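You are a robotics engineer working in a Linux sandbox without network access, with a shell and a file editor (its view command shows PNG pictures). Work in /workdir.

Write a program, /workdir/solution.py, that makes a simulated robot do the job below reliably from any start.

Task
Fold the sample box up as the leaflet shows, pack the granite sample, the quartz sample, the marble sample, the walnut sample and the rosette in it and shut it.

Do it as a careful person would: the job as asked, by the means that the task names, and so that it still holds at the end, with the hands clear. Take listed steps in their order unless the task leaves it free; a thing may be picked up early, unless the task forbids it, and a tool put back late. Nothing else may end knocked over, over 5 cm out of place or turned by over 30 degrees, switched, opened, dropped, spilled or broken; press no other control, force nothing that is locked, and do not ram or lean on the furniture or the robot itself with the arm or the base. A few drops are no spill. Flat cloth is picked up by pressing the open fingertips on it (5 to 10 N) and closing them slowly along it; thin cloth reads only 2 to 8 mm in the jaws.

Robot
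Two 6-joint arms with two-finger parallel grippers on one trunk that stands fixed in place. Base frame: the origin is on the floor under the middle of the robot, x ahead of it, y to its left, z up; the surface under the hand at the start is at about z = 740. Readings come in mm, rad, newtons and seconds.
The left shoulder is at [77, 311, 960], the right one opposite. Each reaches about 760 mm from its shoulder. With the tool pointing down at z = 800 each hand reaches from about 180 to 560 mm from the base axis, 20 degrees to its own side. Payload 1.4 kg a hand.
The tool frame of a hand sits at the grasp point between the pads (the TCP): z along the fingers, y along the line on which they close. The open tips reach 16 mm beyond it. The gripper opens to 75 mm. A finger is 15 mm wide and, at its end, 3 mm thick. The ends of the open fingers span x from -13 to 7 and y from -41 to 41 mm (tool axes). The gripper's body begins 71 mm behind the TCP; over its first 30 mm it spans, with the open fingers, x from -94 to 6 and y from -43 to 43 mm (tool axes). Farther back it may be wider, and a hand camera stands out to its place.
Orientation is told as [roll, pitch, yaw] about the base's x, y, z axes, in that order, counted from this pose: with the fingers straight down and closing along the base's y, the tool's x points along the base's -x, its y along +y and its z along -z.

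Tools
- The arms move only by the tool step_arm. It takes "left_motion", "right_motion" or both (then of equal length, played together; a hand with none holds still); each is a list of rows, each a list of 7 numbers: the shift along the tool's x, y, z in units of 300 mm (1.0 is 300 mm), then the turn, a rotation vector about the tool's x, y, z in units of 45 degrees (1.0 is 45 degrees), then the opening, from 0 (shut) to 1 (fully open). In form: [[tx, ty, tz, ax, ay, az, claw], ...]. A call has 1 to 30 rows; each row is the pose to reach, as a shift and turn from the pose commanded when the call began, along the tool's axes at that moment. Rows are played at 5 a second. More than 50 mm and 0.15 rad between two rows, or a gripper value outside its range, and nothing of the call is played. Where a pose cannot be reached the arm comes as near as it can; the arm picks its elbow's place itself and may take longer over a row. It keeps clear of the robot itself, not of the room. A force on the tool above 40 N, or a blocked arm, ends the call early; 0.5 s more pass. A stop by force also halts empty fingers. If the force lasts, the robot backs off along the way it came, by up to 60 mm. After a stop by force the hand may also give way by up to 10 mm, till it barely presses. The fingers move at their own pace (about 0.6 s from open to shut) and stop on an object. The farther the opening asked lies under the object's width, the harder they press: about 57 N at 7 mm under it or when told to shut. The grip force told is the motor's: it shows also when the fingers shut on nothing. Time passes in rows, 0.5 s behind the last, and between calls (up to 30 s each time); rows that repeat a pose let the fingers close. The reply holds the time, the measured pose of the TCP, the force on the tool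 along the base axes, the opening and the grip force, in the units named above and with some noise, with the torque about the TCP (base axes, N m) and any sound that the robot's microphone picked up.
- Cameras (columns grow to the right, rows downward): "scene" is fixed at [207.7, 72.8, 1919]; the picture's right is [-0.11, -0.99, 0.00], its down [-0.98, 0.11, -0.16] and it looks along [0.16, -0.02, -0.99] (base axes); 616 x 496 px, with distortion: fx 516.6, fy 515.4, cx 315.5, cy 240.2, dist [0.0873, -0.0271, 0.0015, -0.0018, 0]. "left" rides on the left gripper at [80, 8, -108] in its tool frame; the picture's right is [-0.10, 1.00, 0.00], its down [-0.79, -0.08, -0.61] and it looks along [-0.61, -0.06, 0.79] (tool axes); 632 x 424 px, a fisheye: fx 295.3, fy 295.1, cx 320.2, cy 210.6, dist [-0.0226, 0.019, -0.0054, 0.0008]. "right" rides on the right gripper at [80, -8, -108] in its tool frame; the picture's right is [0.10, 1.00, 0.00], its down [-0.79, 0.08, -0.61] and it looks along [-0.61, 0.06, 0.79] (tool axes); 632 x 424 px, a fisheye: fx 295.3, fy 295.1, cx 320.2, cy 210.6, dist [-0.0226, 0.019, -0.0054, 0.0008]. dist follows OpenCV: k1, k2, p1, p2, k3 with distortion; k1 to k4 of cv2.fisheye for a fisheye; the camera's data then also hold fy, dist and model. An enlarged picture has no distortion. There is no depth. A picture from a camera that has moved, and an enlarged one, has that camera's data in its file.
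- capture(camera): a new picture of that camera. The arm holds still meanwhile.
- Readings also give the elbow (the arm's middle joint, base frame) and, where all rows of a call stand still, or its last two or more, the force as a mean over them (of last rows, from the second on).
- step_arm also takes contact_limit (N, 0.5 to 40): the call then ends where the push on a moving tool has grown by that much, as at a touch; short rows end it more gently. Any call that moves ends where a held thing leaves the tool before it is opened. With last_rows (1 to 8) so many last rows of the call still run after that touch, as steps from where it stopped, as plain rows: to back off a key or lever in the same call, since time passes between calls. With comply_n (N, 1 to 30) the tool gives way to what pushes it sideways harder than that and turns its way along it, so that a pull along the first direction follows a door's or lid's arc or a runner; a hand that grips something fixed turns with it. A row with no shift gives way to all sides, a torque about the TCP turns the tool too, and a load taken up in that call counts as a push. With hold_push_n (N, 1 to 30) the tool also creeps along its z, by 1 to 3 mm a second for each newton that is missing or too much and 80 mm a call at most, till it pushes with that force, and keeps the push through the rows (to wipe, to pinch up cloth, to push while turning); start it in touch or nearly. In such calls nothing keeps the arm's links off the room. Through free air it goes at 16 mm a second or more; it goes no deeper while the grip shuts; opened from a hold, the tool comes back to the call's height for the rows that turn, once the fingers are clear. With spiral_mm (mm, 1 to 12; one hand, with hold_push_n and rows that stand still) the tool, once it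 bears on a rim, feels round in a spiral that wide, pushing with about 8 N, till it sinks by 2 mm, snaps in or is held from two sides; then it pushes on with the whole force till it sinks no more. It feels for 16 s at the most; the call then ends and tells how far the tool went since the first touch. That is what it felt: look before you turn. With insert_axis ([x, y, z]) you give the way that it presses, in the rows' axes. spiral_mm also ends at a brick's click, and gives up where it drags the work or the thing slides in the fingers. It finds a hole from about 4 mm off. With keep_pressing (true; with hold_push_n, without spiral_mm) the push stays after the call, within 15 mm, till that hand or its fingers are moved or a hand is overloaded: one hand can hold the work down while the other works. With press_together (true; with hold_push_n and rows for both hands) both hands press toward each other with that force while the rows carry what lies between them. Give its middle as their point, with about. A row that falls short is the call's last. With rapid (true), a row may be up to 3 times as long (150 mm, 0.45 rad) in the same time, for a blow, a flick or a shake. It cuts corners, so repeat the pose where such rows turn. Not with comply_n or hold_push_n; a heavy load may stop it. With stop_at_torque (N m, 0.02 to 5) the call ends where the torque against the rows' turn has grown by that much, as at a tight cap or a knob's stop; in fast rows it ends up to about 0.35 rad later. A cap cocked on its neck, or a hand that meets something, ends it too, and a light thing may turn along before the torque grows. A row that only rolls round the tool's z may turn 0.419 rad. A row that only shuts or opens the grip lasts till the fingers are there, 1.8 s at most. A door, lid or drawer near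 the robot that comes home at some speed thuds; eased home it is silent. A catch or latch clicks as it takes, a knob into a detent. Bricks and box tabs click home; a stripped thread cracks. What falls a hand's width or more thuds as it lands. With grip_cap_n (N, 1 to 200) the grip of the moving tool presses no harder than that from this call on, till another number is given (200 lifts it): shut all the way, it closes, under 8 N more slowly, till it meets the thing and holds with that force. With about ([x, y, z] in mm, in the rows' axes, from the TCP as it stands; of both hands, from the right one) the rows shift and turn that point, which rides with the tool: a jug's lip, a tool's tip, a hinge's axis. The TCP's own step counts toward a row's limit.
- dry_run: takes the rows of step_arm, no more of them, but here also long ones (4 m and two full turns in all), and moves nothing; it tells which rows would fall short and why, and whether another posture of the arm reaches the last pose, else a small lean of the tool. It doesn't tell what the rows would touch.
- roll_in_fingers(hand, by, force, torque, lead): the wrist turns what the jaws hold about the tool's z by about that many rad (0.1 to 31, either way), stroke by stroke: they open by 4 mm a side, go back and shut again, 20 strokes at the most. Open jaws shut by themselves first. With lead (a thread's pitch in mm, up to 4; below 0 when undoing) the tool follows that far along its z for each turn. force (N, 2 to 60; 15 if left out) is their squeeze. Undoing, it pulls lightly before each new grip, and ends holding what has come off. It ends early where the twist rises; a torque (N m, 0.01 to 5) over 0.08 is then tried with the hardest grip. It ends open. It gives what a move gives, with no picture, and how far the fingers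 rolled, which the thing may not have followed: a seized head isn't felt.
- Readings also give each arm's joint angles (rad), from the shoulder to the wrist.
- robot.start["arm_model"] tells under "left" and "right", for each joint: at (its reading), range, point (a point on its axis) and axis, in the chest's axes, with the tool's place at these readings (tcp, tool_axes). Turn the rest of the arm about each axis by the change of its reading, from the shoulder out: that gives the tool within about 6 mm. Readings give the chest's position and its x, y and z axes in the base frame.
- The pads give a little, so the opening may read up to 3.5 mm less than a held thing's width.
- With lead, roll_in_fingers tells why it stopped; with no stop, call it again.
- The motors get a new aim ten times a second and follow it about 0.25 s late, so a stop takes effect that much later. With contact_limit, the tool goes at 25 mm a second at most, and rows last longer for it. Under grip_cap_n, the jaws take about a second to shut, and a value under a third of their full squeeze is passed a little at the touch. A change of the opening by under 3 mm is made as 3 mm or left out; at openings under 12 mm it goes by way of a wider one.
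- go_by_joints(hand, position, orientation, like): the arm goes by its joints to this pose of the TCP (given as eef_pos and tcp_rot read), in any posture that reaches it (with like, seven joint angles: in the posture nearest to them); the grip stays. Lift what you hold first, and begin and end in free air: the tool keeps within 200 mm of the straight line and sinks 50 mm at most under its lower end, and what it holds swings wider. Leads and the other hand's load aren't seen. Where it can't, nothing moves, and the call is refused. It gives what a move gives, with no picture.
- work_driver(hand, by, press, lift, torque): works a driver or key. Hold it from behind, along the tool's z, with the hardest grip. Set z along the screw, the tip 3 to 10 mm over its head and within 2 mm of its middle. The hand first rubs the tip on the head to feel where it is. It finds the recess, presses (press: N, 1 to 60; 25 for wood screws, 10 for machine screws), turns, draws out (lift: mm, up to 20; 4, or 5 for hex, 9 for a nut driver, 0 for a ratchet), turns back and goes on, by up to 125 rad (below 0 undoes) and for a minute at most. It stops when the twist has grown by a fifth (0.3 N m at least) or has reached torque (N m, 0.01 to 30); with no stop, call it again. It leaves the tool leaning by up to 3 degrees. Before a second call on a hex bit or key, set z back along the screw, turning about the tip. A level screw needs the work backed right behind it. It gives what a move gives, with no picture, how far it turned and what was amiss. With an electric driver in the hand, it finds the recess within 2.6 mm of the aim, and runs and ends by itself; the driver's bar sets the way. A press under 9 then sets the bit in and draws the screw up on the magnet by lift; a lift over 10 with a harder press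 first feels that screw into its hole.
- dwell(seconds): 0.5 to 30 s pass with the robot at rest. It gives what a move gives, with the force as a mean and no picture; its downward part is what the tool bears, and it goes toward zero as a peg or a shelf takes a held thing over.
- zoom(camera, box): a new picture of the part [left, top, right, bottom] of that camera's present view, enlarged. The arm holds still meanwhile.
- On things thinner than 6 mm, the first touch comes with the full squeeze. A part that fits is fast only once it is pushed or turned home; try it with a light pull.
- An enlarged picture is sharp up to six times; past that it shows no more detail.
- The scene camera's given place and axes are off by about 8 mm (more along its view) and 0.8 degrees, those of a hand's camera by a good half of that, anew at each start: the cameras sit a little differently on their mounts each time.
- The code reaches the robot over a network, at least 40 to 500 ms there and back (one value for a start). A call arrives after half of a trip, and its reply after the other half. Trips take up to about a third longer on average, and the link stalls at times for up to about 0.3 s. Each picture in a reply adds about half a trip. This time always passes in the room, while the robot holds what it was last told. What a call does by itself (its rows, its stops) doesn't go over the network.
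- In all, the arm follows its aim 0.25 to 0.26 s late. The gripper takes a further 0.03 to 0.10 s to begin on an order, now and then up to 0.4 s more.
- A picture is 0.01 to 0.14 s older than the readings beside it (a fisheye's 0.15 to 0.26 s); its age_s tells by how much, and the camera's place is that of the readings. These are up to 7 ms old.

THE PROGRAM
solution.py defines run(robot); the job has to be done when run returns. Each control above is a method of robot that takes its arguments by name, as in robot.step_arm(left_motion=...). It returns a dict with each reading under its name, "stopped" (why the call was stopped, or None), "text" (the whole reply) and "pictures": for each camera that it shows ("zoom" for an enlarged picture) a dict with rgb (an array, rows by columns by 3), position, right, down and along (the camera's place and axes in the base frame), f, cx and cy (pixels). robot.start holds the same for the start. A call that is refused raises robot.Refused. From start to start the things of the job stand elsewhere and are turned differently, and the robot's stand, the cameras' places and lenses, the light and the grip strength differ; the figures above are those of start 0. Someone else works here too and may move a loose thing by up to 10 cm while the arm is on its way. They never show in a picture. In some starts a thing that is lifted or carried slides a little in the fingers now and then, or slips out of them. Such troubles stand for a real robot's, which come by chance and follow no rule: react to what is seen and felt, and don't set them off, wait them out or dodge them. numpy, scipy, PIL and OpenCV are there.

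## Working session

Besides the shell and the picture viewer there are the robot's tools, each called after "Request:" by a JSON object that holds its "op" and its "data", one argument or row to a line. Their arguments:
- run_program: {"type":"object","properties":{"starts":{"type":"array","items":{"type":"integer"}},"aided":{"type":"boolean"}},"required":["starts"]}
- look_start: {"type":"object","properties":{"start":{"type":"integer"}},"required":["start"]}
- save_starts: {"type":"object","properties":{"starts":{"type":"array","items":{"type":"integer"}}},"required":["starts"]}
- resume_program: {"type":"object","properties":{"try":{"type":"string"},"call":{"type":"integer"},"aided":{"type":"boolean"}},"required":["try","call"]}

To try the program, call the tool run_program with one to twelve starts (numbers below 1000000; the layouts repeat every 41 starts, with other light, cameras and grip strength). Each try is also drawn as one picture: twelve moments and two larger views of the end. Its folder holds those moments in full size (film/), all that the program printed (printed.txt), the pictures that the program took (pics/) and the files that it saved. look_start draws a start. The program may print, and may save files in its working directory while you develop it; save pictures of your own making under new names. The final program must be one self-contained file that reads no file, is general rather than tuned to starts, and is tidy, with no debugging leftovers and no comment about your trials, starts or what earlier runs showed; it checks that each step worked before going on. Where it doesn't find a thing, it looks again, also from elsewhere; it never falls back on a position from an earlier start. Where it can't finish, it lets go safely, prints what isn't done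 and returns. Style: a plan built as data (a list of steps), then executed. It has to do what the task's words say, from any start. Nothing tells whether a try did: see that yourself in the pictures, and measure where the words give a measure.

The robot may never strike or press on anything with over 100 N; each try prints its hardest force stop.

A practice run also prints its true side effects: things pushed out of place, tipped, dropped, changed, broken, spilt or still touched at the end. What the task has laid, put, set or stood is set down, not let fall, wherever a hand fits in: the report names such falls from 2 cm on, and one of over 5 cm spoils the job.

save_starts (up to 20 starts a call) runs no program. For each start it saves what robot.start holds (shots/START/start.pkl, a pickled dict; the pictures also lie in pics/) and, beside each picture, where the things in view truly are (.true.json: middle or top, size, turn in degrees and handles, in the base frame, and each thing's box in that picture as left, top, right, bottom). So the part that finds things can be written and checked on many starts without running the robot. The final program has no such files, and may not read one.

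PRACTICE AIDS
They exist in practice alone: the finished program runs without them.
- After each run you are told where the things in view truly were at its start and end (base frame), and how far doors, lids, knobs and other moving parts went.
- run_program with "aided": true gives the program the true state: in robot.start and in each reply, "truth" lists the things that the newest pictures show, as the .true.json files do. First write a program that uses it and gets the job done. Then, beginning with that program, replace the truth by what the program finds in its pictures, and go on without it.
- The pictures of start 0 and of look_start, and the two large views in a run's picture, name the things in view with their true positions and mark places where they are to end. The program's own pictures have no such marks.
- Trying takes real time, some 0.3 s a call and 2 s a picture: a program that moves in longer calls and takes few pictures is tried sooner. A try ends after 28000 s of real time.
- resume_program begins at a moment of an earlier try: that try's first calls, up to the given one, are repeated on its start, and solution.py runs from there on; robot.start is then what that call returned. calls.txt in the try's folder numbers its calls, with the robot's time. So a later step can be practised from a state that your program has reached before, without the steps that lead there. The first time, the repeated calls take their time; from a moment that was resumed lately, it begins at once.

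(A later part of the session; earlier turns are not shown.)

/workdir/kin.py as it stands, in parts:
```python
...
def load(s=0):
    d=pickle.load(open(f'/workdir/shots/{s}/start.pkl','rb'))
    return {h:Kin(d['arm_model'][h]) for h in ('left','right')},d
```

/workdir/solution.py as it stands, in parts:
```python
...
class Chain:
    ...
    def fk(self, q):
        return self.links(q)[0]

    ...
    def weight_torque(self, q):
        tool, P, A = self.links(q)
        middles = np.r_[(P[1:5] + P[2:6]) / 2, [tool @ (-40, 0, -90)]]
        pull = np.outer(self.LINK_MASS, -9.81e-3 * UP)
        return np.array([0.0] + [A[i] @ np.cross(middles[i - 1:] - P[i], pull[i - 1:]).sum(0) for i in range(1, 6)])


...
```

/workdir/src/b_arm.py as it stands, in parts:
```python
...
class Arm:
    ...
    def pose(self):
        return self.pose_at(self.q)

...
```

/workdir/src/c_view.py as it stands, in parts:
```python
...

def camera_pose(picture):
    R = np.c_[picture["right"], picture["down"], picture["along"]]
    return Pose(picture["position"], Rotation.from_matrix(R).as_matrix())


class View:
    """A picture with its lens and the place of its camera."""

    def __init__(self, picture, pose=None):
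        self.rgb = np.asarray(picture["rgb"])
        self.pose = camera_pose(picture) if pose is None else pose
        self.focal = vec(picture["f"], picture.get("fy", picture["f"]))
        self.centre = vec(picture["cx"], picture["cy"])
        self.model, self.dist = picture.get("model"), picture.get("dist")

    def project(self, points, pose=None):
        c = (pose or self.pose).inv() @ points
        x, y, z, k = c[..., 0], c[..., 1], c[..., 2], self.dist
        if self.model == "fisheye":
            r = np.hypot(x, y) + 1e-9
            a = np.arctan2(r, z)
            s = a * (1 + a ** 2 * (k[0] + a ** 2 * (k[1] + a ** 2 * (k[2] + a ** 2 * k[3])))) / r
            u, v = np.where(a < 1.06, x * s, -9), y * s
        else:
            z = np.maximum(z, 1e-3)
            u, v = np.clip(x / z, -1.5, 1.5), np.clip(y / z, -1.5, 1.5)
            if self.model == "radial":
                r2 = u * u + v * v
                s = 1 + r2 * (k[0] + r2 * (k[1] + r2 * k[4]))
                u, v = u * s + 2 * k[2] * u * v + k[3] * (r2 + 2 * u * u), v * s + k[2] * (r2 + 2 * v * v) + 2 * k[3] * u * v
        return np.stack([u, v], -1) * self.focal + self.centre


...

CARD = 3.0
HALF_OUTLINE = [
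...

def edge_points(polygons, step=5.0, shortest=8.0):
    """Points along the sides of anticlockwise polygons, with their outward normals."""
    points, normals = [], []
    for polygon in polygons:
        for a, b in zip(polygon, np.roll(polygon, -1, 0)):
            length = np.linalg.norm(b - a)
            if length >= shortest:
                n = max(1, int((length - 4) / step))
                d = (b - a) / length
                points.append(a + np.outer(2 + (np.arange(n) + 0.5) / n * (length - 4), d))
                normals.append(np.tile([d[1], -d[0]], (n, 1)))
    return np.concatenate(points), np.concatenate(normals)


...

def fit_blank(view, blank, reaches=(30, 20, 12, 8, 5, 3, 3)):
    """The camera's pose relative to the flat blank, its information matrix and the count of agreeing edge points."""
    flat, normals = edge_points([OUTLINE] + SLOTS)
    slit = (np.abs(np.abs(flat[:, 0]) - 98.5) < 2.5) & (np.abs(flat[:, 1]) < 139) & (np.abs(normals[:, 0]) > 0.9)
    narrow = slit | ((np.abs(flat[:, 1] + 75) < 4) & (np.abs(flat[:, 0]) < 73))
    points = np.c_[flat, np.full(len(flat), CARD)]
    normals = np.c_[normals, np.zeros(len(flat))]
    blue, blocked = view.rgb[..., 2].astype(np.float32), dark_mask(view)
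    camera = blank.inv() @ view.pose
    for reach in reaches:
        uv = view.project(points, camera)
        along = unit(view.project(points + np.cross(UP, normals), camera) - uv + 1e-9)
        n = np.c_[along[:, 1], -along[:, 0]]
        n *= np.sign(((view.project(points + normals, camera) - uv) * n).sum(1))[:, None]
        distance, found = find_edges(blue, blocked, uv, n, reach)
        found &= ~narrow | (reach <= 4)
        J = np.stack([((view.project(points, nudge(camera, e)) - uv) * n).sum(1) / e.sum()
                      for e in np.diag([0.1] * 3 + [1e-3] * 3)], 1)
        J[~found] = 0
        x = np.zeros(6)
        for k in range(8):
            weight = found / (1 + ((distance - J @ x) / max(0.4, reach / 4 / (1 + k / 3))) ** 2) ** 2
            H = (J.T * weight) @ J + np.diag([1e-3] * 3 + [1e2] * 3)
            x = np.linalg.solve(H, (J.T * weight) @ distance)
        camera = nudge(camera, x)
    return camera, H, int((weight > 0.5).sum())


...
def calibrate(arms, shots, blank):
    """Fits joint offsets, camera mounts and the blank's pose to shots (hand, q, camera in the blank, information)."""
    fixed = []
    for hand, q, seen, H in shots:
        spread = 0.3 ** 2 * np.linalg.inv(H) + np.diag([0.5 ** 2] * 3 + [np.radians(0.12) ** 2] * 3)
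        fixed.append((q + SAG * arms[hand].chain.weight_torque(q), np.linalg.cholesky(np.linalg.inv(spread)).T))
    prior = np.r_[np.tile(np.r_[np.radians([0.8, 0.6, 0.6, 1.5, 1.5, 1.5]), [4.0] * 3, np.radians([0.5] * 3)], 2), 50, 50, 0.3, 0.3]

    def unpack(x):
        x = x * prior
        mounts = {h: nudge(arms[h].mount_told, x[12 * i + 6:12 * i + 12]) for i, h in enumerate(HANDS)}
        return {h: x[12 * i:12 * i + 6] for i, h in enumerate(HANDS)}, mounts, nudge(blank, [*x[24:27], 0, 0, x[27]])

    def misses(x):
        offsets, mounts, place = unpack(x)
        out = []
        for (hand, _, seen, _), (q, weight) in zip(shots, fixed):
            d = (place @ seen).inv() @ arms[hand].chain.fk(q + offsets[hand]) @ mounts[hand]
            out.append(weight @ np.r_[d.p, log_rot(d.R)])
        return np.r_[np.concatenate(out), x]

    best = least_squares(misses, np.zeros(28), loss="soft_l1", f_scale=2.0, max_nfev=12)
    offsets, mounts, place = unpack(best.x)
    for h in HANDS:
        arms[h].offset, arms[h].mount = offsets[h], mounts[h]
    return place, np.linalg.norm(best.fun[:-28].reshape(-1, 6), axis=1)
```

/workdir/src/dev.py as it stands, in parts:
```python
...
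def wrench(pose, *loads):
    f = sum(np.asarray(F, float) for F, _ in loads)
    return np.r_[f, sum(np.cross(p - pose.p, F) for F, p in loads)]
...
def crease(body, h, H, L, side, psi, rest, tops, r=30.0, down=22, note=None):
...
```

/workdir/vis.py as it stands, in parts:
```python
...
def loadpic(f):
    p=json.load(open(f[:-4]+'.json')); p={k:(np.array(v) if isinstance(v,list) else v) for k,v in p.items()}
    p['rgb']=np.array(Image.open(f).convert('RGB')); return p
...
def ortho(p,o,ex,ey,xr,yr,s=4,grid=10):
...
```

```bash
cd /workdir; mkdir -p old; cp -r src old/src1; cat > src/a_base.py <<'E'
import numpy as np
import cv2
from scipy import ndimage
from scipy.optimize import least_squares
from scipy.spatial.transform import Rotation

HANDS = ("left", "right")
OTHER = {"left": "right", "right": "left"}
TABLE_Z = 740.0
UP = np.array([0.0, 0.0, 1.0])
TOOL_DOWN = np.diag([-1.0, 1.0, -1.0])


class Trouble(Exception):
    """A step did not work."""


# ---------------------------------------------------------------- geometry

def vec(*v):
    return np.array(v, float)


def unit(v):
    v = np.asarray(v, float)
    return v / np.linalg.norm(v, axis=-1, keepdims=True)


def norm(v):
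    return np.linalg.norm(v, axis=-1)


def sin(deg):
    return np.sin(np.radians(deg))


def cos(deg):
    return np.cos(np.radians(deg))


def wrap(deg, period=360.0):
    return (deg + period / 2) % period - period / 2


def rot(v):
    """Rotation matrix of a rotation vector."""
    return cv2.Rodrigues(np.asarray(v, float))[0]


def log_rot(R):
    return Rotation.from_matrix(R).as_rotvec()


def about(axis, deg):
    """Rotation matrices about a unit axis, for one angle or an array of them."""
    K = np.cross(np.eye(3), axis)
    deg = np.asarray(deg, float)[..., None, None]
    return np.eye(3) + sin(deg) * K + (1 - cos(deg)) * (K @ K)


def rx(deg):
    return about((1, 0, 0), deg)


def ry(deg):
    return about((0, 1, 0), deg)


def rz(deg):
    return about((0, 0, 1), deg)


class Pose:
    """A place and a set of axes, or an array of them. `a @ b` chains poses, `a @ points` maps points."""

    def __init__(self, p=(0, 0, 0), R=None):
        self.p = np.array(p, float)
        self.R = np.eye(3) if R is None else np.array(R, float)

    @staticmethod
    def stack(poses):
        return Pose([a.p for a in poses], [a.R for a in poses])

    def __getitem__(self, index):
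        return Pose(self.p[index], self.R[index])

    def __matmul__(self, other):
        if isinstance(other, Pose):
            return Pose(self @ other.p, self.R @ other.R)
        if self.R.ndim == 2:
            return np.asarray(other, float) @ self.R.T + self.p
        return np.einsum("...ij,...j->...i", self.R, np.asarray(other, float)) + self.p

    def spread(self, points):
        """All points mapped by each pose."""
        return points @ np.swapaxes(self.R, -1, -2) + self.p[..., None, :]

    def inv(self):
        back = np.swapaxes(self.R, -1, -2)
        return Pose(-np.einsum("...ij,...j->...i", back, self.p), back)

    def shifted(self, d):
        return Pose(self.p + d, self.R)

    def towards(self, other, t):
        return Pose(self.p + t * (other.p - self.p), rot(t * log_rot(other.R @ self.R.T)) @ self.R)

    def yaw(self):
        return np.degrees(np.arctan2(self.R[..., 1, 0], self.R[..., 0, 0]))


def turn_about(point, R):
    point = np.asarray(point, float)
    return Pose(point - R @ point, R)


def on_table(x, y, yaw):
    return Pose(np.stack([x, y, np.full_like(x, TABLE_Z, float)], -1), rz(yaw))


def nudge(pose, x):
    return pose @ Pose(x[:3], rot(x[3:6]))


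# -------------------------------------------------------------- kinematics
# Joints, in degrees and alike for both arms: azimuth, shoulder, elbow, wrist pitch, wrist swing, roll.

SHOULDER = {"left": vec(60, 300, 960), "right": vec(60, -300, 960)}
SHOULDER_OUT, UPPER_ARM, FOREARM, WRIST_LINK = 20.0, 264.0, np.hypot(245, 60), 74.0
FOREARM_KINK = np.degrees(np.arctan2(60, 245))
WRIST_TO_TCP = vec(44, 0, 166.3)
LOWEST = vec(-145, -88, FOREARM_KINK + 12, -88, -88, -118)
HIGHEST = vec(145, 118, 175, 88, 88, 118)
LINK_MASS = vec(1.47, 0.98, 0.47, 0.40, 0.70)


def arm_points(hand, q):
    """The shoulder, the elbow and the two joints of the wrist."""
    pitch = np.cumsum(q[..., 1:4], -1) - (0, FOREARM_KINK, 0)
    links = vec(UPPER_ARM, FOREARM, WRIST_LINK)
    start = np.zeros_like(q[..., :1])
    out = SHOULDER_OUT + np.concatenate([start, np.cumsum(links * sin(pitch), -1)], -1)
    high = np.concatenate([start, np.cumsum(links * cos(pitch), -1)], -1)
    return SHOULDER[hand] + np.stack([out * cos(q[..., :1]), out * sin(q[..., :1]), high], -1)


def tool_at(hand, q):
    R = rz(q[..., 0]) @ ry(q[..., 1:4].sum(-1)) @ rx(q[..., 4]) @ rz(q[..., 5])
    return Pose(arm_points(hand, q)[..., 3, :] + R @ WRIST_TO_TCP, R)


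def joints_for(hand, pose):
    """The joints for a pose; where it is too far, the elbow comes out below its range."""
    w = pose.p - pose.R @ WRIST_TO_TCP - SHOULDER[hand]
    azimuth = np.degrees(np.arctan2(w[..., 1], w[..., 0]))
    R = rz(-azimuth) @ pose.R
    swing = -np.degrees(np.arcsin(np.clip(R[..., 1, 2], -1, 1)))
    pitch = np.degrees(np.arctan2(R[..., 0, 2], R[..., 2, 2])) % 360
    across = R[..., 0, :] * cos(pitch)[..., None] - R[..., 2, :] * sin(pitch)[..., None]
    roll = np.degrees(np.arctan2(-across[..., 1], across[..., 0]))
    out = norm(w[..., :2]) - SHOULDER_OUT - WRIST_LINK * sin(pitch)
    high = w[..., 2] - WRIST_LINK * cos(pitch)
    c = (out ** 2 + high ** 2 - UPPER_ARM ** 2 - FOREARM ** 2) / (2 * UPPER_ARM * FOREARM)
    bend = np.degrees(np.arccos(np.clip(c, -1, 1)))
    shoulder = np.degrees(np.arctan2(out, high) - np.arctan2(FOREARM * sin(bend), UPPER_ARM + FOREARM * cos(bend)))
    elbow = bend + FOREARM_KINK
    return np.stack([azimuth, shoulder, elbow - 60 * np.maximum(c - 1, 0), pitch - shoulder - elbow, swing, roll], -1)


def joint_room(q):
    """How far (degrees) the nearest joint is from the end of its range."""
    return np.minimum(q - LOWEST, HIGHEST - q).min(-1)


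def joint_axes(hand, q):
    """A point on each joint's axis, and the axis."""
    points, R = arm_points(hand, q), rz(q[0]) @ ry(q[1:4].sum())
    return (np.r_[[SHOULDER[hand]], points, points[3:]],
            np.array([UP, R[:, 1], R[:, 1], R[:, 1], R[:, 0], (R @ rx(q[4]))[:, 2]]))


def joint_torques(hand, q, wrench):
    """What the joints bear (N m) of a force (N) and torque (N mm) at the TCP."""
    points, axes = joint_axes(hand, q)
    return (axes * (np.cross(tool_at(hand, q).p - points, wrench[:3]) + wrench[3:])).sum(1) / 1000


def weight_torques(hand, q):
    points, axes = joint_axes(hand, q)
    middles = np.r_[(points[1:5] + points[2:6]) / 2, [tool_at(hand, q) @ (-40, 0, -90)]]
    pull = np.outer(LINK_MASS, -9.81e-3 * UP)
    return np.array([0.0] + [axes[i] @ np.cross(middles[i - 1:] - points[i], pull[i - 1:]).sum(0) for i in range(1, 6)])
E
cat > tmp/t1.py <<'E'
import sys,pickle; sys.path.insert(0,'/workdir/src')
from a_base import *
np.set_printoptions(precision=2,suppress=True,linewidth=200)
for s in (0,5,12,39):
    d=pickle.load(open(f'/workdir/shots/{s}/start.pkl','rb'))
    for h in HANDS:
        P=Pose(d[h+'_eef_pos'],Rotation.from_euler('xyz',d[h+'_tcp_rot']).as_matrix()@TOOL_DOWN)
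        q=joints_for(h,P); r=np.degrees(np.array(d[h+'_joint angles'])[[0,1,3,4,5,6]])-(0,0,0,0,90,0)
        if h=='left': r*=(-1,1,1,1,-1,-1)
        print(s,h,q,q-r,norm(tool_at(h,q).p-P.p),weight_torques(h,q))
E
python3 tmp/t1.py
```

```text
0 left [33.97 24.6  80.9  73.89 -0.7  33.86] [-0.    0.02 -0.   -0.02 -0.11  0.06] 1.1368683772161603e-13 [ 0.    8.63  5.09 -0.01  0.02 -0.  ]
0 right [39.93  8.5  88.54 82.86 -0.29 39.82] [ 0.05  0.02  0.02 -0.05 -0.02 -0.  ] 2.984279490192421e-13 [ 0.    6.3   5.04 -0.02  0.02 -0.  ]
5 left [-0.43  8.72 96.85 74.48 -0.29 -0.54] [ 0.09 -0.1   0.14 -0.12  0.01 -0.03] 5.684341886080802e-14 [ 0.    6.36  5.07 -0.03  0.   -0.  ]
5 right [46.58 21.99 84.96 73.05 -0.24 46.35] [ 0.06 -0.01  0.04 -0.06  0.03  0.06] 1.6392607442212646e-13 [ 0.    8.26  5.07 -0.02  0.02 -0.  ]
12 left [-32.97  19.55  88.24  72.21  -0.21 -32.97] [ 0.03 -0.05  0.12 -0.09 -0.02  0.03] 5.684341886080802e-14 [ 0.    7.91  5.06 -0.02 -0.01 -0.  ]
12 right [27.65 10.07 92.51 77.38 -0.31 27.65] [-0.02 -0.01  0.04  0.09 -0.03  0.04] 1.4210854715202004e-13 [ 0.    6.56  5.07 -0.02  0.02 -0.  ]
39 left [-16.93  14.91  94.21  70.91   0.25 -16.93] [ 0.09  0.02 -0.1   0.1   0.04  0.09] 6.355287432313019e-14 [ 0.    7.24  5.05 -0.03 -0.01  0.  ]
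39 right [46.71 22.7  76.51 80.82 -0.37 46.6 ] [-0.1   0.01  0.02 -0.08 -0.09  0.02] 5.695433295429594e-14 [ 0.    8.34  5.06 -0.02  0.02 -0.  ]
```

```bash
cd /workdir; cat > src/b_arm.py <<'E'


# ------------------------------------------------------------------ motion

FRICTION_LAG = vec(0.17, 0.36, 0.23, 0.17, 0.23, 0.17)    # degrees that a joint trails its aim
GIVE = np.degrees(1 / vec(80, 80, 80, 10, 10, 10))        # degrees per N m that a joint yields
SAG = vec(0, 0.035, 0.04, 0.35, 0.1, 0)                   # the same for what the readings don't show
OPEN = 75.0
TIP = vec(0, 0, 16)
NO_PUSH = np.zeros(6)


def camera_pose(picture):
    R = np.c_[picture["right"], picture["down"], picture["along"]]
    return Pose(picture["position"], Rotation.from_matrix(R).as_matrix())


class Arm:
    """One arm. Poses are true ones: the readings corrected by the calibration."""

    def __init__(self, name, start):
        self.name = name
        self.offset = np.zeros(6)
        self.read(start)
        self.mount_told = self.told.inv() @ camera_pose(start["pictures"][name])
        self.mount = self.mount_told
        self.gap = OPEN
        self.aim_at_reading()

    def read(self, reply):
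        n = self.name
        self.told = Pose(reply[n + "_eef_pos"], Rotation.from_euler("xyz", reply[n + "_tcp_rot"]).as_matrix() @ TOOL_DOWN)
        self.q = joints_for(n, self.told)
        self.width, self.grip = reply[n + "_gripper_width"], reply[n + "_grip_force"]
        self.force = np.array(reply[n + "_wrist_force"])

    def aim_at_reading(self):
        self.aim, self.q_goal, self.lead, self.push = self.told, self.q, np.zeros(6), NO_PUSH

    def bend(self, q):
        return self.offset + SAG * weight_torques(self.name, q)

    def pose_at(self, q):
        return tool_at(self.name, q + self.bend(q))

    @property
    def pose(self):
        return self.pose_at(self.q)

    @property
    def goal(self):
        return self.pose_at(self.q_goal)

    def solve(self, goal):
        """The joint readings at which the tool truly has this pose."""
        q = joints_for(self.name, goal)
        return q - self.bend(q)

    def next_aim(self, goal, push):
        """The pose to command so that the tool gets to `goal` and exerts the wrench `push`."""
        q = self.solve(goal)
        self.lead = np.clip(self.lead + 3 * (q - self.q_goal), -FRICTION_LAG, FRICTION_LAG)
        self.q_goal, self.push = q, push
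        q = q + self.lead + GIVE * joint_torques(self.name, q, push)
        return tool_at(self.name, np.clip(q, LOWEST + 0.2, HIGHEST - 0.2))


class To:
    """A waypoint: pose, opening (mm) and loads; what is left out stays as it was.

    A load is a force (N) that the tool is to exert and the point of the tool where it does so."""

    def __init__(self, pose=None, gap=None, loads=None, speed=150.0, rows=1):
        self.pose, self.gap, self.loads, self.speed, self.rows = pose, gap, loads, speed, rows

    def placed(self, frame):
        return To(self.pose and frame @ self.pose, self.gap,
                  self.loads and [(frame.R @ force, point) for force, point in self.loads], self.speed, self.rows)

    def wrench(self, pose):
        return sum((np.r_[force, np.cross(pose.R @ point, force)] for force, point in self.loads), NO_PUSH)


class Body:
    """Both arms and the cameras."""

    def __init__(self, robot):
        self.robot = robot
        self.arms = {h: Arm(h, robot.start) for h in HANDS}
        self.reply = robot.start

    def take(self, reply):
        self.reply = reply
        for arm in self.arms.values():
            arm.read(reply)
        return reply

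    def wait(self, seconds):
        self.take(self.robot.dwell(seconds=seconds))

    @staticmethod
    def rows_of(arm, way):
        pose, gap, push, rows = arm.goal, arm.gap, arm.push, []
        for to in way:
            end = to.pose or pose
            end_gap = gap if to.gap is None else float(np.clip(to.gap, 0, OPEN))
            end_push = push if to.loads is None else to.wrench(end)
            travel = max(norm(end.p - pose.p), norm((end_push - push)[:3]) * 2.5)
            turn = norm(log_rot(end.R @ pose.R.T))
            n = int(np.ceil(max(to.rows, travel / (to.speed / 5), turn / (to.speed / 1500)) - 1e-6))
            for t in np.arange(1, n + 1) / n:
                rows.append((pose.towards(end, t), gap + t * (end_gap - gap), push + t * (end_push - push)))
            pose, gap, push = end, end_gap, end_push
        return rows

    def move(self, ways, frame=None, **options):
        """Plays waypoints, {hand: [waypoint, ...]}, given in `frame`; returns why it was stopped, or None."""
        rows = {h: self.rows_of(self.arms[h], [to.placed(frame) if frame else to for to in way]) for h, way in ways.items()}
        longest = vec(47, 0.14) * (3 if options.get("rapid") else 1)
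        aims = [{h: (self.arms[h].aim, self.arms[h].gap) for h in rows}]
        for i in range(max(len(r) for r in rows.values())):
            last, new = aims[-1], {}
            for h, r in rows.items():
                pose, gap, push = r[min(i, len(r) - 1)]
                new[h] = (self.arms[h].next_aim(pose, push), gap)
            steps = [last[h][0].inv() @ new[h][0] for h in rows]
            n = int(max((vec(norm(d.p), norm(log_rot(d.R))) / longest).max() for d in steps)) + 1
            aims += [{h: (last[h][0].towards(new[h][0], k / n), new[h][1]) for h in rows} for k in range(1, n + 1)]
        for first in range(1, len(aims), 30):
            motion = {}
            for h in rows:
                arm = self.arms[h]
                origin, motion[h + "_motion"] = arm.aim.inv(), []
                for arm.aim, arm.gap in (row[h] for row in aims[first:first + 30]):
                    d = origin @ arm.aim
                    motion[h + "_motion"].append([*(d.p / 300), *(log_rot(d.R) / (np.pi / 4)), arm.gap / OPEN])
            reply = self.take(self.robot.step_arm(**motion, **options))
            stopped = reply["stopped"] or next((key for key in reply if "out of reach" in key), None)
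            if stopped:
                for h in rows:
                    self.arms[h].aim_at_reading()
                return stopped
        return None

    def swing(self, hand, stops, gap=None):
        """Waypoints that take the arm by its joints through the joint angles `stops`."""
        arm, way = self.arms[hand], []
        q = arm.q_goal
        for end in np.clip(stops, LOWEST + 1, HIGHEST - 1):
            poses = tool_at(hand, q + np.outer(np.linspace(0, 1, 9), end - q))
            turn = sum(norm(log_rot(b @ a.T)) for a, b in zip(poses.R, poses.R[1:]))
            n = int(np.ceil(max(norm(np.diff(poses.p, axis=0)).sum() / 70, turn / 0.26)))
            way += [To(arm.pose_at(q + (end - q) * k / n), gap, [], speed=1000) for k in range(1, n + 1)]
            q = end
        return way

    def look(self, hand):
        """A picture of a hand's camera, placed by the calibration."""
        arm = self.arms[hand]
        return View(self.robot.capture(camera=hand)["pictures"][hand], arm.pose @ arm.mount)
E
cat > src/c_box.py <<'E'


# ----------------------------------------------------------------- the box
# Box frame: origin on the table under the middle of the floor, y toward the lid, z up.

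CARD = 3.0
HALF_OUTLINE = [
    (36.5, -188.6), (37.7, -191.5), (68.9, -191.5), (70.7, -188.6), (90.7, -188.6), (94.2, -133.8), (97.6, -133.6),
    (97.4, -79.3), (100.2, -79.3), (100.2, -138), (135.8, -138), (145.8, -118), (146, -79.2), (147.8, -79.2),
    (147.8, 79.2), (146, 79.2), (145.8, 118), (135.8, 138), (100.2, 138), (100.2, 79.2), (97.2, 79.2), (97, 134),
    (93, 134), (92.9, 140), (100.8, 141.7), (110.7, 148.4), (119, 157.9), (127.9, 171.5), (135.3, 187.5),
    (135.3, 263.7), (93.2, 279.7), (93, 287), (87.7, 287), (75.7, 330)]


def mirrored(half):
    return np.array(half + [(-x, y) for x, y in half[::-1]], float)


OUTLINE = mirrored(HALF_OUTLINE)
SLOTS = [np.array([(s * 34.7, -77.4), (s * 34.7, -72.5), (s * 71.9, -72.5), (s * 71.9, -77.4)])[::s] for s in (1, -1)]


class Panel:
    """A panel as it lies in the flat blank: its parent, a point of its crease, the way out from there, its corners."""

    def __init__(self, parent, crease, out, corners):
        self.parent, self.crease, self.out = parent, vec(*crease, CARD / 2), vec(*out, 0)
        self.axis = np.cross(self.out, UP)
        corners = np.array(corners, float)
        area = (corners[:, 0] * np.roll(corners[:, 1], -1) - corners[:, 1] * np.roll(corners[:, 0], -1)).sum()
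        self.corners = corners if area > 0 else corners[::-1]

    def frame(self, along=0.0):
        """On the table under the crease: x outward, y along the crease."""
        return Pose(self.crease * (1, 1, 0) - along * self.axis, np.c_[self.out, -self.axis, UP])


PANELS = {
    "floor": Panel(None, (0, 0), (0, 1), mirrored([(96.5, -81.6), (96.5, 81.6)])),
    "front wall": Panel("floor", (0, -81.6), (0, -1), mirrored([(97.5, -132.6), (97.5, -81.6)])),
    "wall top": Panel("front wall", (0, -132.6), (0, -1), mirrored([(93.8, -139.5), (94.2, -132.6)])),
    "inner wall": Panel("wall top", (0, -139.5), (0, -1), mirrored(HALF_OUTLINE[:5] + [(93.8, -139.5)])),
    "back wall": Panel("floor", (0, 81.6), (0, 1), mirrored([(97.1, 81.6), (97.1, 132.6)])),
    "lid": Panel("back wall", (0, 132.6), (0, 1), mirrored([(93, 132.6), (93, 285.7)])),
    "lid flap": Panel("lid", (0, 285.7), (0, 1), mirrored([(88, 285.7), (75.7, 330)]))}
SIDES = {"right": 1, "left": -1}
for side, s in SIDES.items():
    PANELS[side + " side"] = Panel("floor", (s * 96.5, 0), (s, 0), [(s * x, y) for x, y in (
        (96.5, -78), (147.8, -78), (147.8, 78), (96.5, 78))])
    for end, e in (("front", -1), ("back", 1)):
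        PANELS[f"{side} {end} ear"] = Panel(side + " side", (s * 123, e * 78), (0, e), [(s * x, e * y) for x, y in (
            (100.2, 78), (100.2, 138), (135.8, 138), (145.8, 118), (146, 78))])
    PANELS[side + " lid wing"] = Panel("lid", (s * 92.4, 225), (s, 0), [(s * x, y) for x, y in (
        [(92.4, 140)] + HALF_OUTLINE[24:30] + [(92.4, 280)])])


def fold(angles):
    """Where each panel's flat coordinates get to with the creases at these angles (numbers or arrays)."""
    poses = {}
    for name, panel in PANELS.items():
        R = about(panel.axis, angles.get(name, 0.0))
        turn = Pose(panel.crease - R @ panel.crease, R)
        poses[name] = poses[panel.parent] @ turn if panel.parent else turn
    return poses
E
python3 - <<'E'
import re
s=open('/workdir/src/c_view.py').read()
a=s.index('def camera_pose'); b=s.index('class View')
s=s[:a]+s[b:]
a=s.index('CARD = 3.0'); b=s.index('def edge_points')
s=s[:a]+s[b:]
a=s.index('def nudge'); b=s.index('def fit_blank')
s=s[:a]+s[b:]
s=s.replace('arms[hand].chain.weight_torque(q)','weight_torques(hand, q)').replace('np.radians([0.8, 0.6, 0.6, 1.5, 1.5, 1.5])','[0.8, 0.6, 0.6, 1.5, 1.5, 1.5]').replace('arms[hand].chain.fk(q + offsets[hand])','tool_at(hand, q + offsets[hand])')
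open('/workdir/src/d_view.py','w').write(s)
E
rm src/c_view.py; grep -n "24:30" src/c_box.py; python3 -c "
H=[(36.5, -188.6), (37.7, -191.5), (68.9, -191.5), (70.7, -188.6), (90.7, -188.6), (94.2, -133.8), (97.6, -133.6),
    (97.4, -79.3), (100.2, -79.3), (100.2, -138), (135.8, -138), (145.8, -118), (146, -79.2), (147.8, -79.2),
    (147.8, 79.2), (146, 79.2), (145.8, 118), (135.8, 138), (100.2, 138), (100.2, 79.2), (97.2, 79.2), (97, 134),
    (93, 134), (92.9, 140), (100.8, 141.7), (110.7, 148.4), (119, 157.9), (127.9, 171.5), (135.3, 187.5),
    (135.3, 263.7), (93.2, 279.7), (93, 287), (87.7, 287), (75.7, 330)]
print(H[24:30])"; cat exp/e1.py | head -30
```

```text
54:        [(92.4, 140)] + HALF_OUTLINE[24:30] + [(92.4, 280)])])
[(100.8, 141.7), (110.7, 148.4), (119, 157.9), (127.9, 171.5), (135.3, 187.5), (135.3, 263.7)]
def run(robot):
    robot = Counter(robot)
    body = Body(robot)
    body.scene = View(robot.start['pictures']['scene'])
    B = dev_calibrate(body, truth_box(robot.start))
    save_state(robot, 'calibrated', body, B)
    L, R = body.arms['left'], body.arms['right']
    # stiffness and height test on the floor
    for h, cam in (('left', (-0.5, 1, 0)), ('right', (-1, -0.5, 0))):
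        P = lambda z: B @ tool((0, 0, z), cam=B.R.T @ cam)
        body.jump(h, P(90))
        body.move({h: [To(gap=0), To(P(20))]}); print(tip(body, B, h))
        for z in (10, 6, 4, 2, 0, -3, -6, -10, -15, -20):
            body.move({h: [To(P(z), rows=2), To(rows=2)]}); print(z, tip(body, B, h))
        body.move({h: [To(P(100))]}); body.jump(h, PARK[h])
```

```bash
cd /workdir; cat > tmp/o.py <<'E'
import sys; sys.path.insert(0,'/workdir')
from vis import *
p=loadpic(sys.argv[1])
im=ortho(p,(0,0,740),(0,-1,0),(-1,0,0),(-500,750),(-850,-100),0.9,50)
Image.fromarray(im).save('/workdir/tmp/a.png')
E
python3 tmp/o.py shots/39/pics/000_scene.png
```

```text
(no output)
```

View /workdir/tmp/a.png

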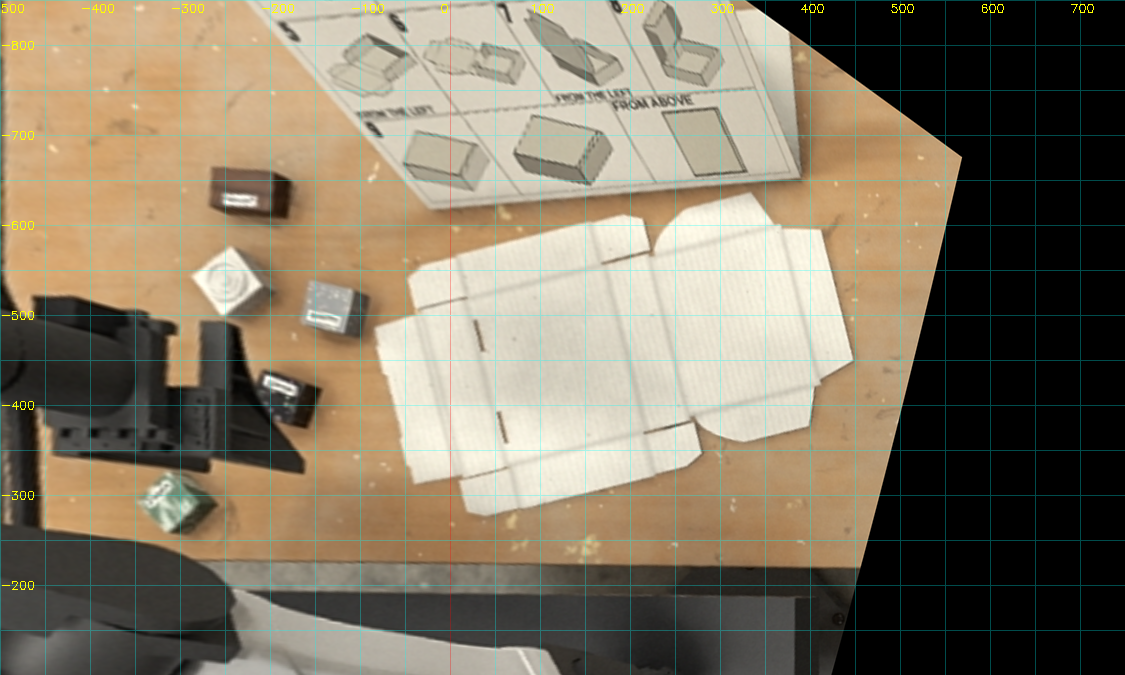

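```bash
cd /workdir; cat > src/e_strokes.py <<'E'


# ----------------------------------------------------------------- strokes
# A stroke is a list of waypoints in the frame of the box or of one of its creases.

def upright(camera, lean=0.0, toward=0.0):
    """Tool axes with the fingers down and the camera toward azimuth `camera`; the top then leans toward `toward`."""
    return rz(toward) @ ry(lean) @ rz(camera - toward) @ np.diag([1.0, -1.0, -1.0])


def tool(at, R, point=TIP):
    """The pose that has `point` of the tool at `at`."""
    return Pose(at - R @ point, R)


def across(lean, side, tilt):
    """Tool axes for fingers that close across a crease. The top leans outward by `lean` and toward the camera,
    which is on `side`, by `tilt`."""
    return ry(lean) @ rx(-tilt * side) @ upright(90 * side)


def rim(width, angle):
    """The lower edge of a panel's free rim in its crease's frame."""
    return vec(width * cos(angle) + CARD / 2 * sin(angle), 0, CARD / 2 * (1 - cos(angle)) + width * sin(angle))


class Flip:
    """Starts a panel off the table: one fingertip pins the card behind the crease, the other grips the rim and
    the hand rolls over."""

    TOP, PIN, SQUEEZE = 40.0, 26.0, 18

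    def __init__(self, width, side, tilt, behind=4.0):
        self.width, self.side, self.tilt, self.pin = width, side, tilt, vec(-behind, 0, CARD)

    def at(self, angle, wider=0.0, shift=(0, 0, 0), pin=None, lift=0.0, **how):
        d = rim(self.width, angle) - self.pin
        gap = norm(d) - 3 + wider
        inner, outer = vec(6 * np.sign(self.tilt), -self.side * (gap / 2 + 3), 16), vec(0, self.side * gap / 2, 16)
        pose = tool(self.pin + shift, across(-np.degrees(np.arctan2(d[2], d[0])), self.side, self.tilt), inner)
        lift = lift * (ry(-angle) @ UP)
        return To(pose, gap if wider else None, [] if pin is None else [(-pin * UP - lift, inner), (lift, outer)], **how)

    def land(self):
        return [self.at(0, 6, (-2, 0, 25)), self.at(0, 6, (-2, 0, 8)), self.at(0, 6, (-2, 0, -1), speed=50),
                self.at(0, 6, (-2, 0, -1), self.PIN - 3, -7, speed=100)]

    def roll(self, start, end):
        return [self.at(a, pin=self.PIN, lift=6 * min(a / 22, 1)) for a in np.linspace(start, end, 3)[1:]]

    def leave(self):
        return [self.at(self.TOP, 12, pin=8, rows=2), self.at(self.TOP, 12, (0, 0, 2)), self.at(self.TOP, 12, (0, 0, 30))]

    def keys(self):
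        return [self.land()[0], self.at(0), self.at(self.TOP), self.leave()[-1]]


class Bend:
    """Forks the rim of a raised panel, pinches it and bends it well over, so that it springs back about upright."""

    TOP = 124.0

    def __init__(self, width, side, tilt, rest=15.0, lean=15.0):
        self.width, self.side, self.tilt, self.rest = width, side, tilt, rest
        self.lean = min(lean, 90 - rest)
        self.depth = min((rim(width, rest)[2] - 3 * sin(self.lean) - 0.5) / cos(self.lean) - 6 * abs(sin(tilt)), 24)

    def gap(self, angle):
        slant = max(90 - self.lean - angle, 0)
        return (self.depth * sin(slant) + CARD) / cos(slant)

    def at(self, angle, wider=0.0, shift=(0, 0, 0), lean=None, press=0.0, **how):
        gap = min(self.gap(angle) + max(wider, 0), OPEN)
        R = across(min(self.lean, 90 - angle) if lean is None else lean, self.side, self.tilt)
        pose = tool(rim(self.width, angle) + shift, R, vec(0, self.side * gap / 2, 16 - self.depth))
        return To(pose, gap + min(wider, 0), [(-press * UP, TIP)], **how)

    def fork(self):
        return [self.at(self.rest, 12, (8, 0, 30)), self.at(self.rest, 12, (5, 0, 0), speed=80), self.at(self.rest, rows=2)]

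    def bend(self):
        return ([self.at(a, -2) for a in np.linspace(self.rest, 90 - self.lean, 9)[1:]] + [self.at(90 - self.lean, -3)]
                + [self.at(a, -3, press=4) for a in np.linspace(90 - self.lean, self.TOP, 8)[1:]])

    def leave(self):
        return [self.at(a, -3) for a in (110, 100, 90)] + [self.at(88, 24), self.at(88, 24, (2, 0, 40))]

    def keys(self):
        return self.fork()[:2] + [self.at(90), self.at(self.TOP), self.leave()[-1]]


class Hold:
    """Two open fingertips pressed on the card."""

    def __init__(self, place, camera, lean):
        self.place, self.R = vec(*place, CARD), upright(camera, lean, camera)
        self.corner = vec(6 * np.sign(lean), 0, 16)

    def at(self, height, press=0.0, **how):
        return To(tool(self.place + height * UP, self.R, self.corner), 70, [(-press * UP, TIP)], **how)

    def land(self, press):
        return [self.at(70), self.at(8), self.at(-1, speed=50), self.at(-1, press, speed=100)]

    def leave(self):
        return [self.at(-1), self.at(70)]

    def keys(self):
        return [self.at(70), self.at(0)]


class Sweep:
    """The edge of the shut fingers takes an ear round its crease."""

    def __init__(self, side, end, wall, spin, lean=0.0, toward=0.0):
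        self.s, self.e, self.spin, self.lean, self.toward = side, end, spin, lean, toward
        self.wall = wall

    def at(self, angle, height=0.0, **how):
        s, e = self.s, self.e
        ear = turn_about((96.5, 0, 1.5), ry(-self.wall)) @ turn_about((0, 78, 1.5), rx(angle))
        x, y, z = ear @ (124, 118, 0)
        heading = np.degrees(np.arctan2(-e * sin(self.spin(angle)), -s * cos(self.spin(angle))))
        R = upright(heading, self.lean, self.toward)
        return To(tool(vec(s * x, e * y, z + height), R, vec(6, 0, 2)), 0, [], **how)

    def way(self):
        return ([self.at(-35, 60), self.at(-35, speed=100)] + [self.at(a) for a in np.arange(-20, 131, 15)]
                + [self.at(130, rows=3)] + [self.at(a) for a in (110, 90, 70, 55)] + [self.at(55, 60)])

    def keys(self):
        return [self.at(-35, 60)] + [self.at(a) for a in (-35, 45, 90, 130)]


# -------------------------------------------------------------- clearance

HAND_BALLS = np.array([(-44, 0, -100, 62), (-44, 0, -166, 50), (80, 0, -108, 32), (35, 0, -112, 28), (-62, 0, -55, 38),
                       (-15, 0, -35, 26)], float)
BALL_RADII = np.r_[HAND_BALLS[:, 3], 45, 42, 42, 42]
CHEST = vec(-60, -410, 845), vec(172, 410, 918)


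def balls(hand, pose):
    """The middles of balls that cover the hand and the forearm, and the joints' room."""
    q = joints_for(hand, pose)
    points = arm_points(hand, q)
    forearm = points[..., 2:3, :] + vec(0, 0.3, 0.6, 0.9)[:, None] * (points[..., 1:2, :] - points[..., 2:3, :])
    return np.concatenate([pose.spread(HAND_BALLS[:, :3]), forearm], -2), joint_room(q)


def outside(points, low, high):
    return norm(np.maximum(np.maximum(low - points, points - high), 0))


def apart(a, b):
    """The gap between two arms' balls."""
    return (norm(a[..., :, None, :] - b[..., None, :, :]) - BALL_RADII[:, None] - BALL_RADII).min((-1, -2))
E
cat > tmp/lib.py <<'E'
import glob
exec(''.join(open(f).read() for f in sorted(glob.glob('/workdir/src/[a-z]_*.py'))))
np.set_printoptions(precision=1, suppress=True, linewidth=220)
def room(hand, boxes, frame, keys):
    K = frame @ Pose.stack([k.pose for k in keys])
    P = Pose(boxes.p[..., None, :], boxes.R[..., None, :, :]) @ K
    b, j = balls(hand, P)
    return np.minimum(j * 2, (outside(b, *CHEST) - BALL_RADII).min(-1)).min(-1)
E
cat > tmp/t2.py <<'E'
exec(open('/workdir/tmp/lib.py').read())
import time
xs=np.arange(280,481,20.); ys=np.arange(-250,101,50.)
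def best(h,boxes,name,width,alongs):
    return np.max([room(h,boxes,PANELS[name].frame(a),Flip(width,s,t).keys()+Bend(width,s,t).keys()) for a in alongs for s in(1,-1) for t in (-15,0,15,30)],0)
for yaw in (150,165,180,195,210):
    X,Y=np.meshgrid(xs,ys,indexing='ij'); boxes=on_table(X,Y,np.full_like(X,yaw))
    M={}
    for name,w,al in (('right side',51.3,(-45,0,45)),('left side',51.3,(-45,0,45)),('right lid wing',42.9,(-15,15)),('left lid wing',42.9,(-15,15)),('lid flap',44.3,(-45,0,45))):
        M[name]=[best(h,boxes,name,w,al) for h in HANDS]
    print('yaw',yaw,'  cols y=',ys)
    for i,x in enumerate(xs):
        print('%4d'%x,' | '.join(''.join('.LRB'[(m[0][i,j]>6)+2*(m[1][i,j]>6)] for j in range(len(ys))) for m in M.values()))
E
time python3 tmp/t2.py
```

```text
yaw 150   cols y= [-250. -200. -150. -100.  -50.    0.   50.  100.]
 280 ........ | RRRRRRBB | ........ | ........ | ........
 300 ........ | RRRRRRRB | ........ | ........ | ........
 320 ........ | RRRRRRRB | ........ | R....... | R.......
 340 ........ | RRRRRRRR | ........ | RR...... | RR......
 360 RR...LLL | RRRRRRRR | ........ | RRRRRRRR | RR......
 380 RRRRRRBL | RRRRRRRR | ........ | RRRRRRRR | RRR.....
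 400 RRRRRRRB | RRRRRRRR | ........ | RRRRRRRR | RRRRRRRR
 420 RRRRRRRB | RRRRRRRR | ........ | RRRRRRRR | RRRRRRRR
 440 RRRRRRRR | RRRRRRRR | ........ | RRRRRRRR | RRRRRRRR
 460 RRRRRRRR | RRRRRRR. | ........ | RRRRRRRR | RRRRRRRR
 480 RRRRRRRR | .R.RR... | RRRRRRR. | .RRRRRRR | RRRRRRRR
yaw 165   cols y= [-250. -200. -150. -100.  -50.    0.   50.  100.]
 280 ........ | RRRRBBBB | ........ | RR...... | RR......
 300 ........ | RRRRRBBB | ........ | RRRRRRRR | RRRR....
 320 ........ | RRRRRRBB | ........ | RRRRRRRR | RRRRRRRR
 340 ........ | RRRRRRRB | ........ | RRRRRRRR | RRRRRRRR
 360 ........ | RRRRRRRR | ........ | RRRRRRRR | RRRRRRRR
 380 RRRR.LLL | RRRRRRRR | ........ | RRRRRRRR | RRRRRRRR
 400 RRRRBBLL | RRRRRRR. | ........ | RRRRRRRR | RRRRRRRR
 420 RRRRRBBB | .RRRR... | R....... | RRRRRRRR | RRRRRRRR
 440 RRRRRRRB | ........ | RRRRRRRR | ..RRRRRR | RRRRRRRR
 460 RRRRRRRR | ........ | RRRRRRRR | ...RRRRR | RRRRRRRR
 480 RRRRRRRR | ........ | RRRRRRRR | .....RRR | RRRRRRRR
yaw 180   cols y= [-250. -200. -150. -100.  -50.    0.   50.  100.]
 280 ........ | RRBBBBBB | ........ | RRRRRRRB | RRRRRRRR
 300 ........ | RRRBBBBB | ........ | RRRRRRRR | RRRRRRRR
 320 ........ | RRRRBBBL | ........ | RRRRRRRR | RRRRRRRR
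 340 ........ | RRRRBBBL | ........ | RRRRRRRR | RRRRRRRR
 360 ........ | RRRRRBLL | R....... | RRRRRRRR | RRRRRRRR
 380 ........ | RRRRR.LL | RRR..... | RRRRRRRR | RRRRRRRR
 400 ........ | ........ | RRRRRRRB | ........ | RRRRRRRR
 420 RRBBBBBB | ........ | RRRRRRRR | ........ | RRRRRRRR
 440 RRRBBBBB | ........ | RRRRRRRR | ........ | RRRRRRRR
 460 RRRRBBBL | ........ | RRRRRRRR | ........ | RRRRRRRR
 480 RRRRRBLL | ........ | RRR..RRR | ........ | RRRRRRRR
yaw 195   cols y= [-250. -200. -150. -100.  -50.    0.   50.  100.]
 280 ........ | BBBBBBBL | R....... | RRRRRRRB | RRRRRRRR
 300 ........ | RBBBBBLL | R....... | RRRRRRRB | RRRRRRRR
 320 ........ | RBBBBLLL | RRRRRRRR | RRRRRR.. | RRRRRRRR
 340 ........ | RRBBLLLL | RRRRRRRR | RRRRR... | RRRRRRRR
 360 ........ | RRRLLLLL | RRRRRRBB | RRR..... | RRRRRRRR
 380 RRRRRR.L | R..LLLLL | RRRRRRRB | RR...... | RRRRRRRR
 400 RRRRRBBL | ....LLLL | RRRRRR.L | ........ | RRRRRRRR
 420 RRBBBBLL | ......LL | RRRRR... | ........ | RRRRRRRR
 440 RRBBLLLL | ........ | RRRR.... | ........ | RRRRRRRR
 460 RRLLLLLL | ........ | RRR..... | ........ | RRRRRRRR
 480 R..LLLLL | ........ | R....... | ........ | RRRRRRRR
yaw 210   cols y= [-250. -200. -150. -100.  -50.    0.   50.  100.]
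 280 ........ | BBBBBLLL | RRRRRRBB | RRRRR.LL | RRRRRRRR
 300 ........ | BBBBLLLL | RRRRRBBB | RRRRR..L | RRRRRRRR
 320 ........ | BBBBLLLL | RRRRRBBL | RRRR...L | RRRRRRRR
 340 ........ | BBBLLLLL | RRRRRRBL | RRR..... | RRRRRRRR
 360 RRRRRR.. | BBLLLLLL | RRRRRRLL | R....... | RRRRRRRR
 380 RRRRBLLL | RBLLLLLL | RRRRRR.L | ........ | RRRRRRRR
 400 RRRBLLLL | R.LLLLLL | RRRRR..L | ........ | .RRRRRRR
 420 RRBBLLLL | ..LLLLLL | RRRR.... | ........ | .RRRRRRR
 440 RBBLLLLL | ...LLLLL | RRRR.... | ........ | ..RRRRRR
 460 RBBLLLLL | ....LLLL | RRR..... | ........ | ...RRRRR
 480 RRLLLLLL | ......LL | ........ | ........ | ....RRRR
real	0m5.079s
user	0m5.088s
sys	0m0.107s
```

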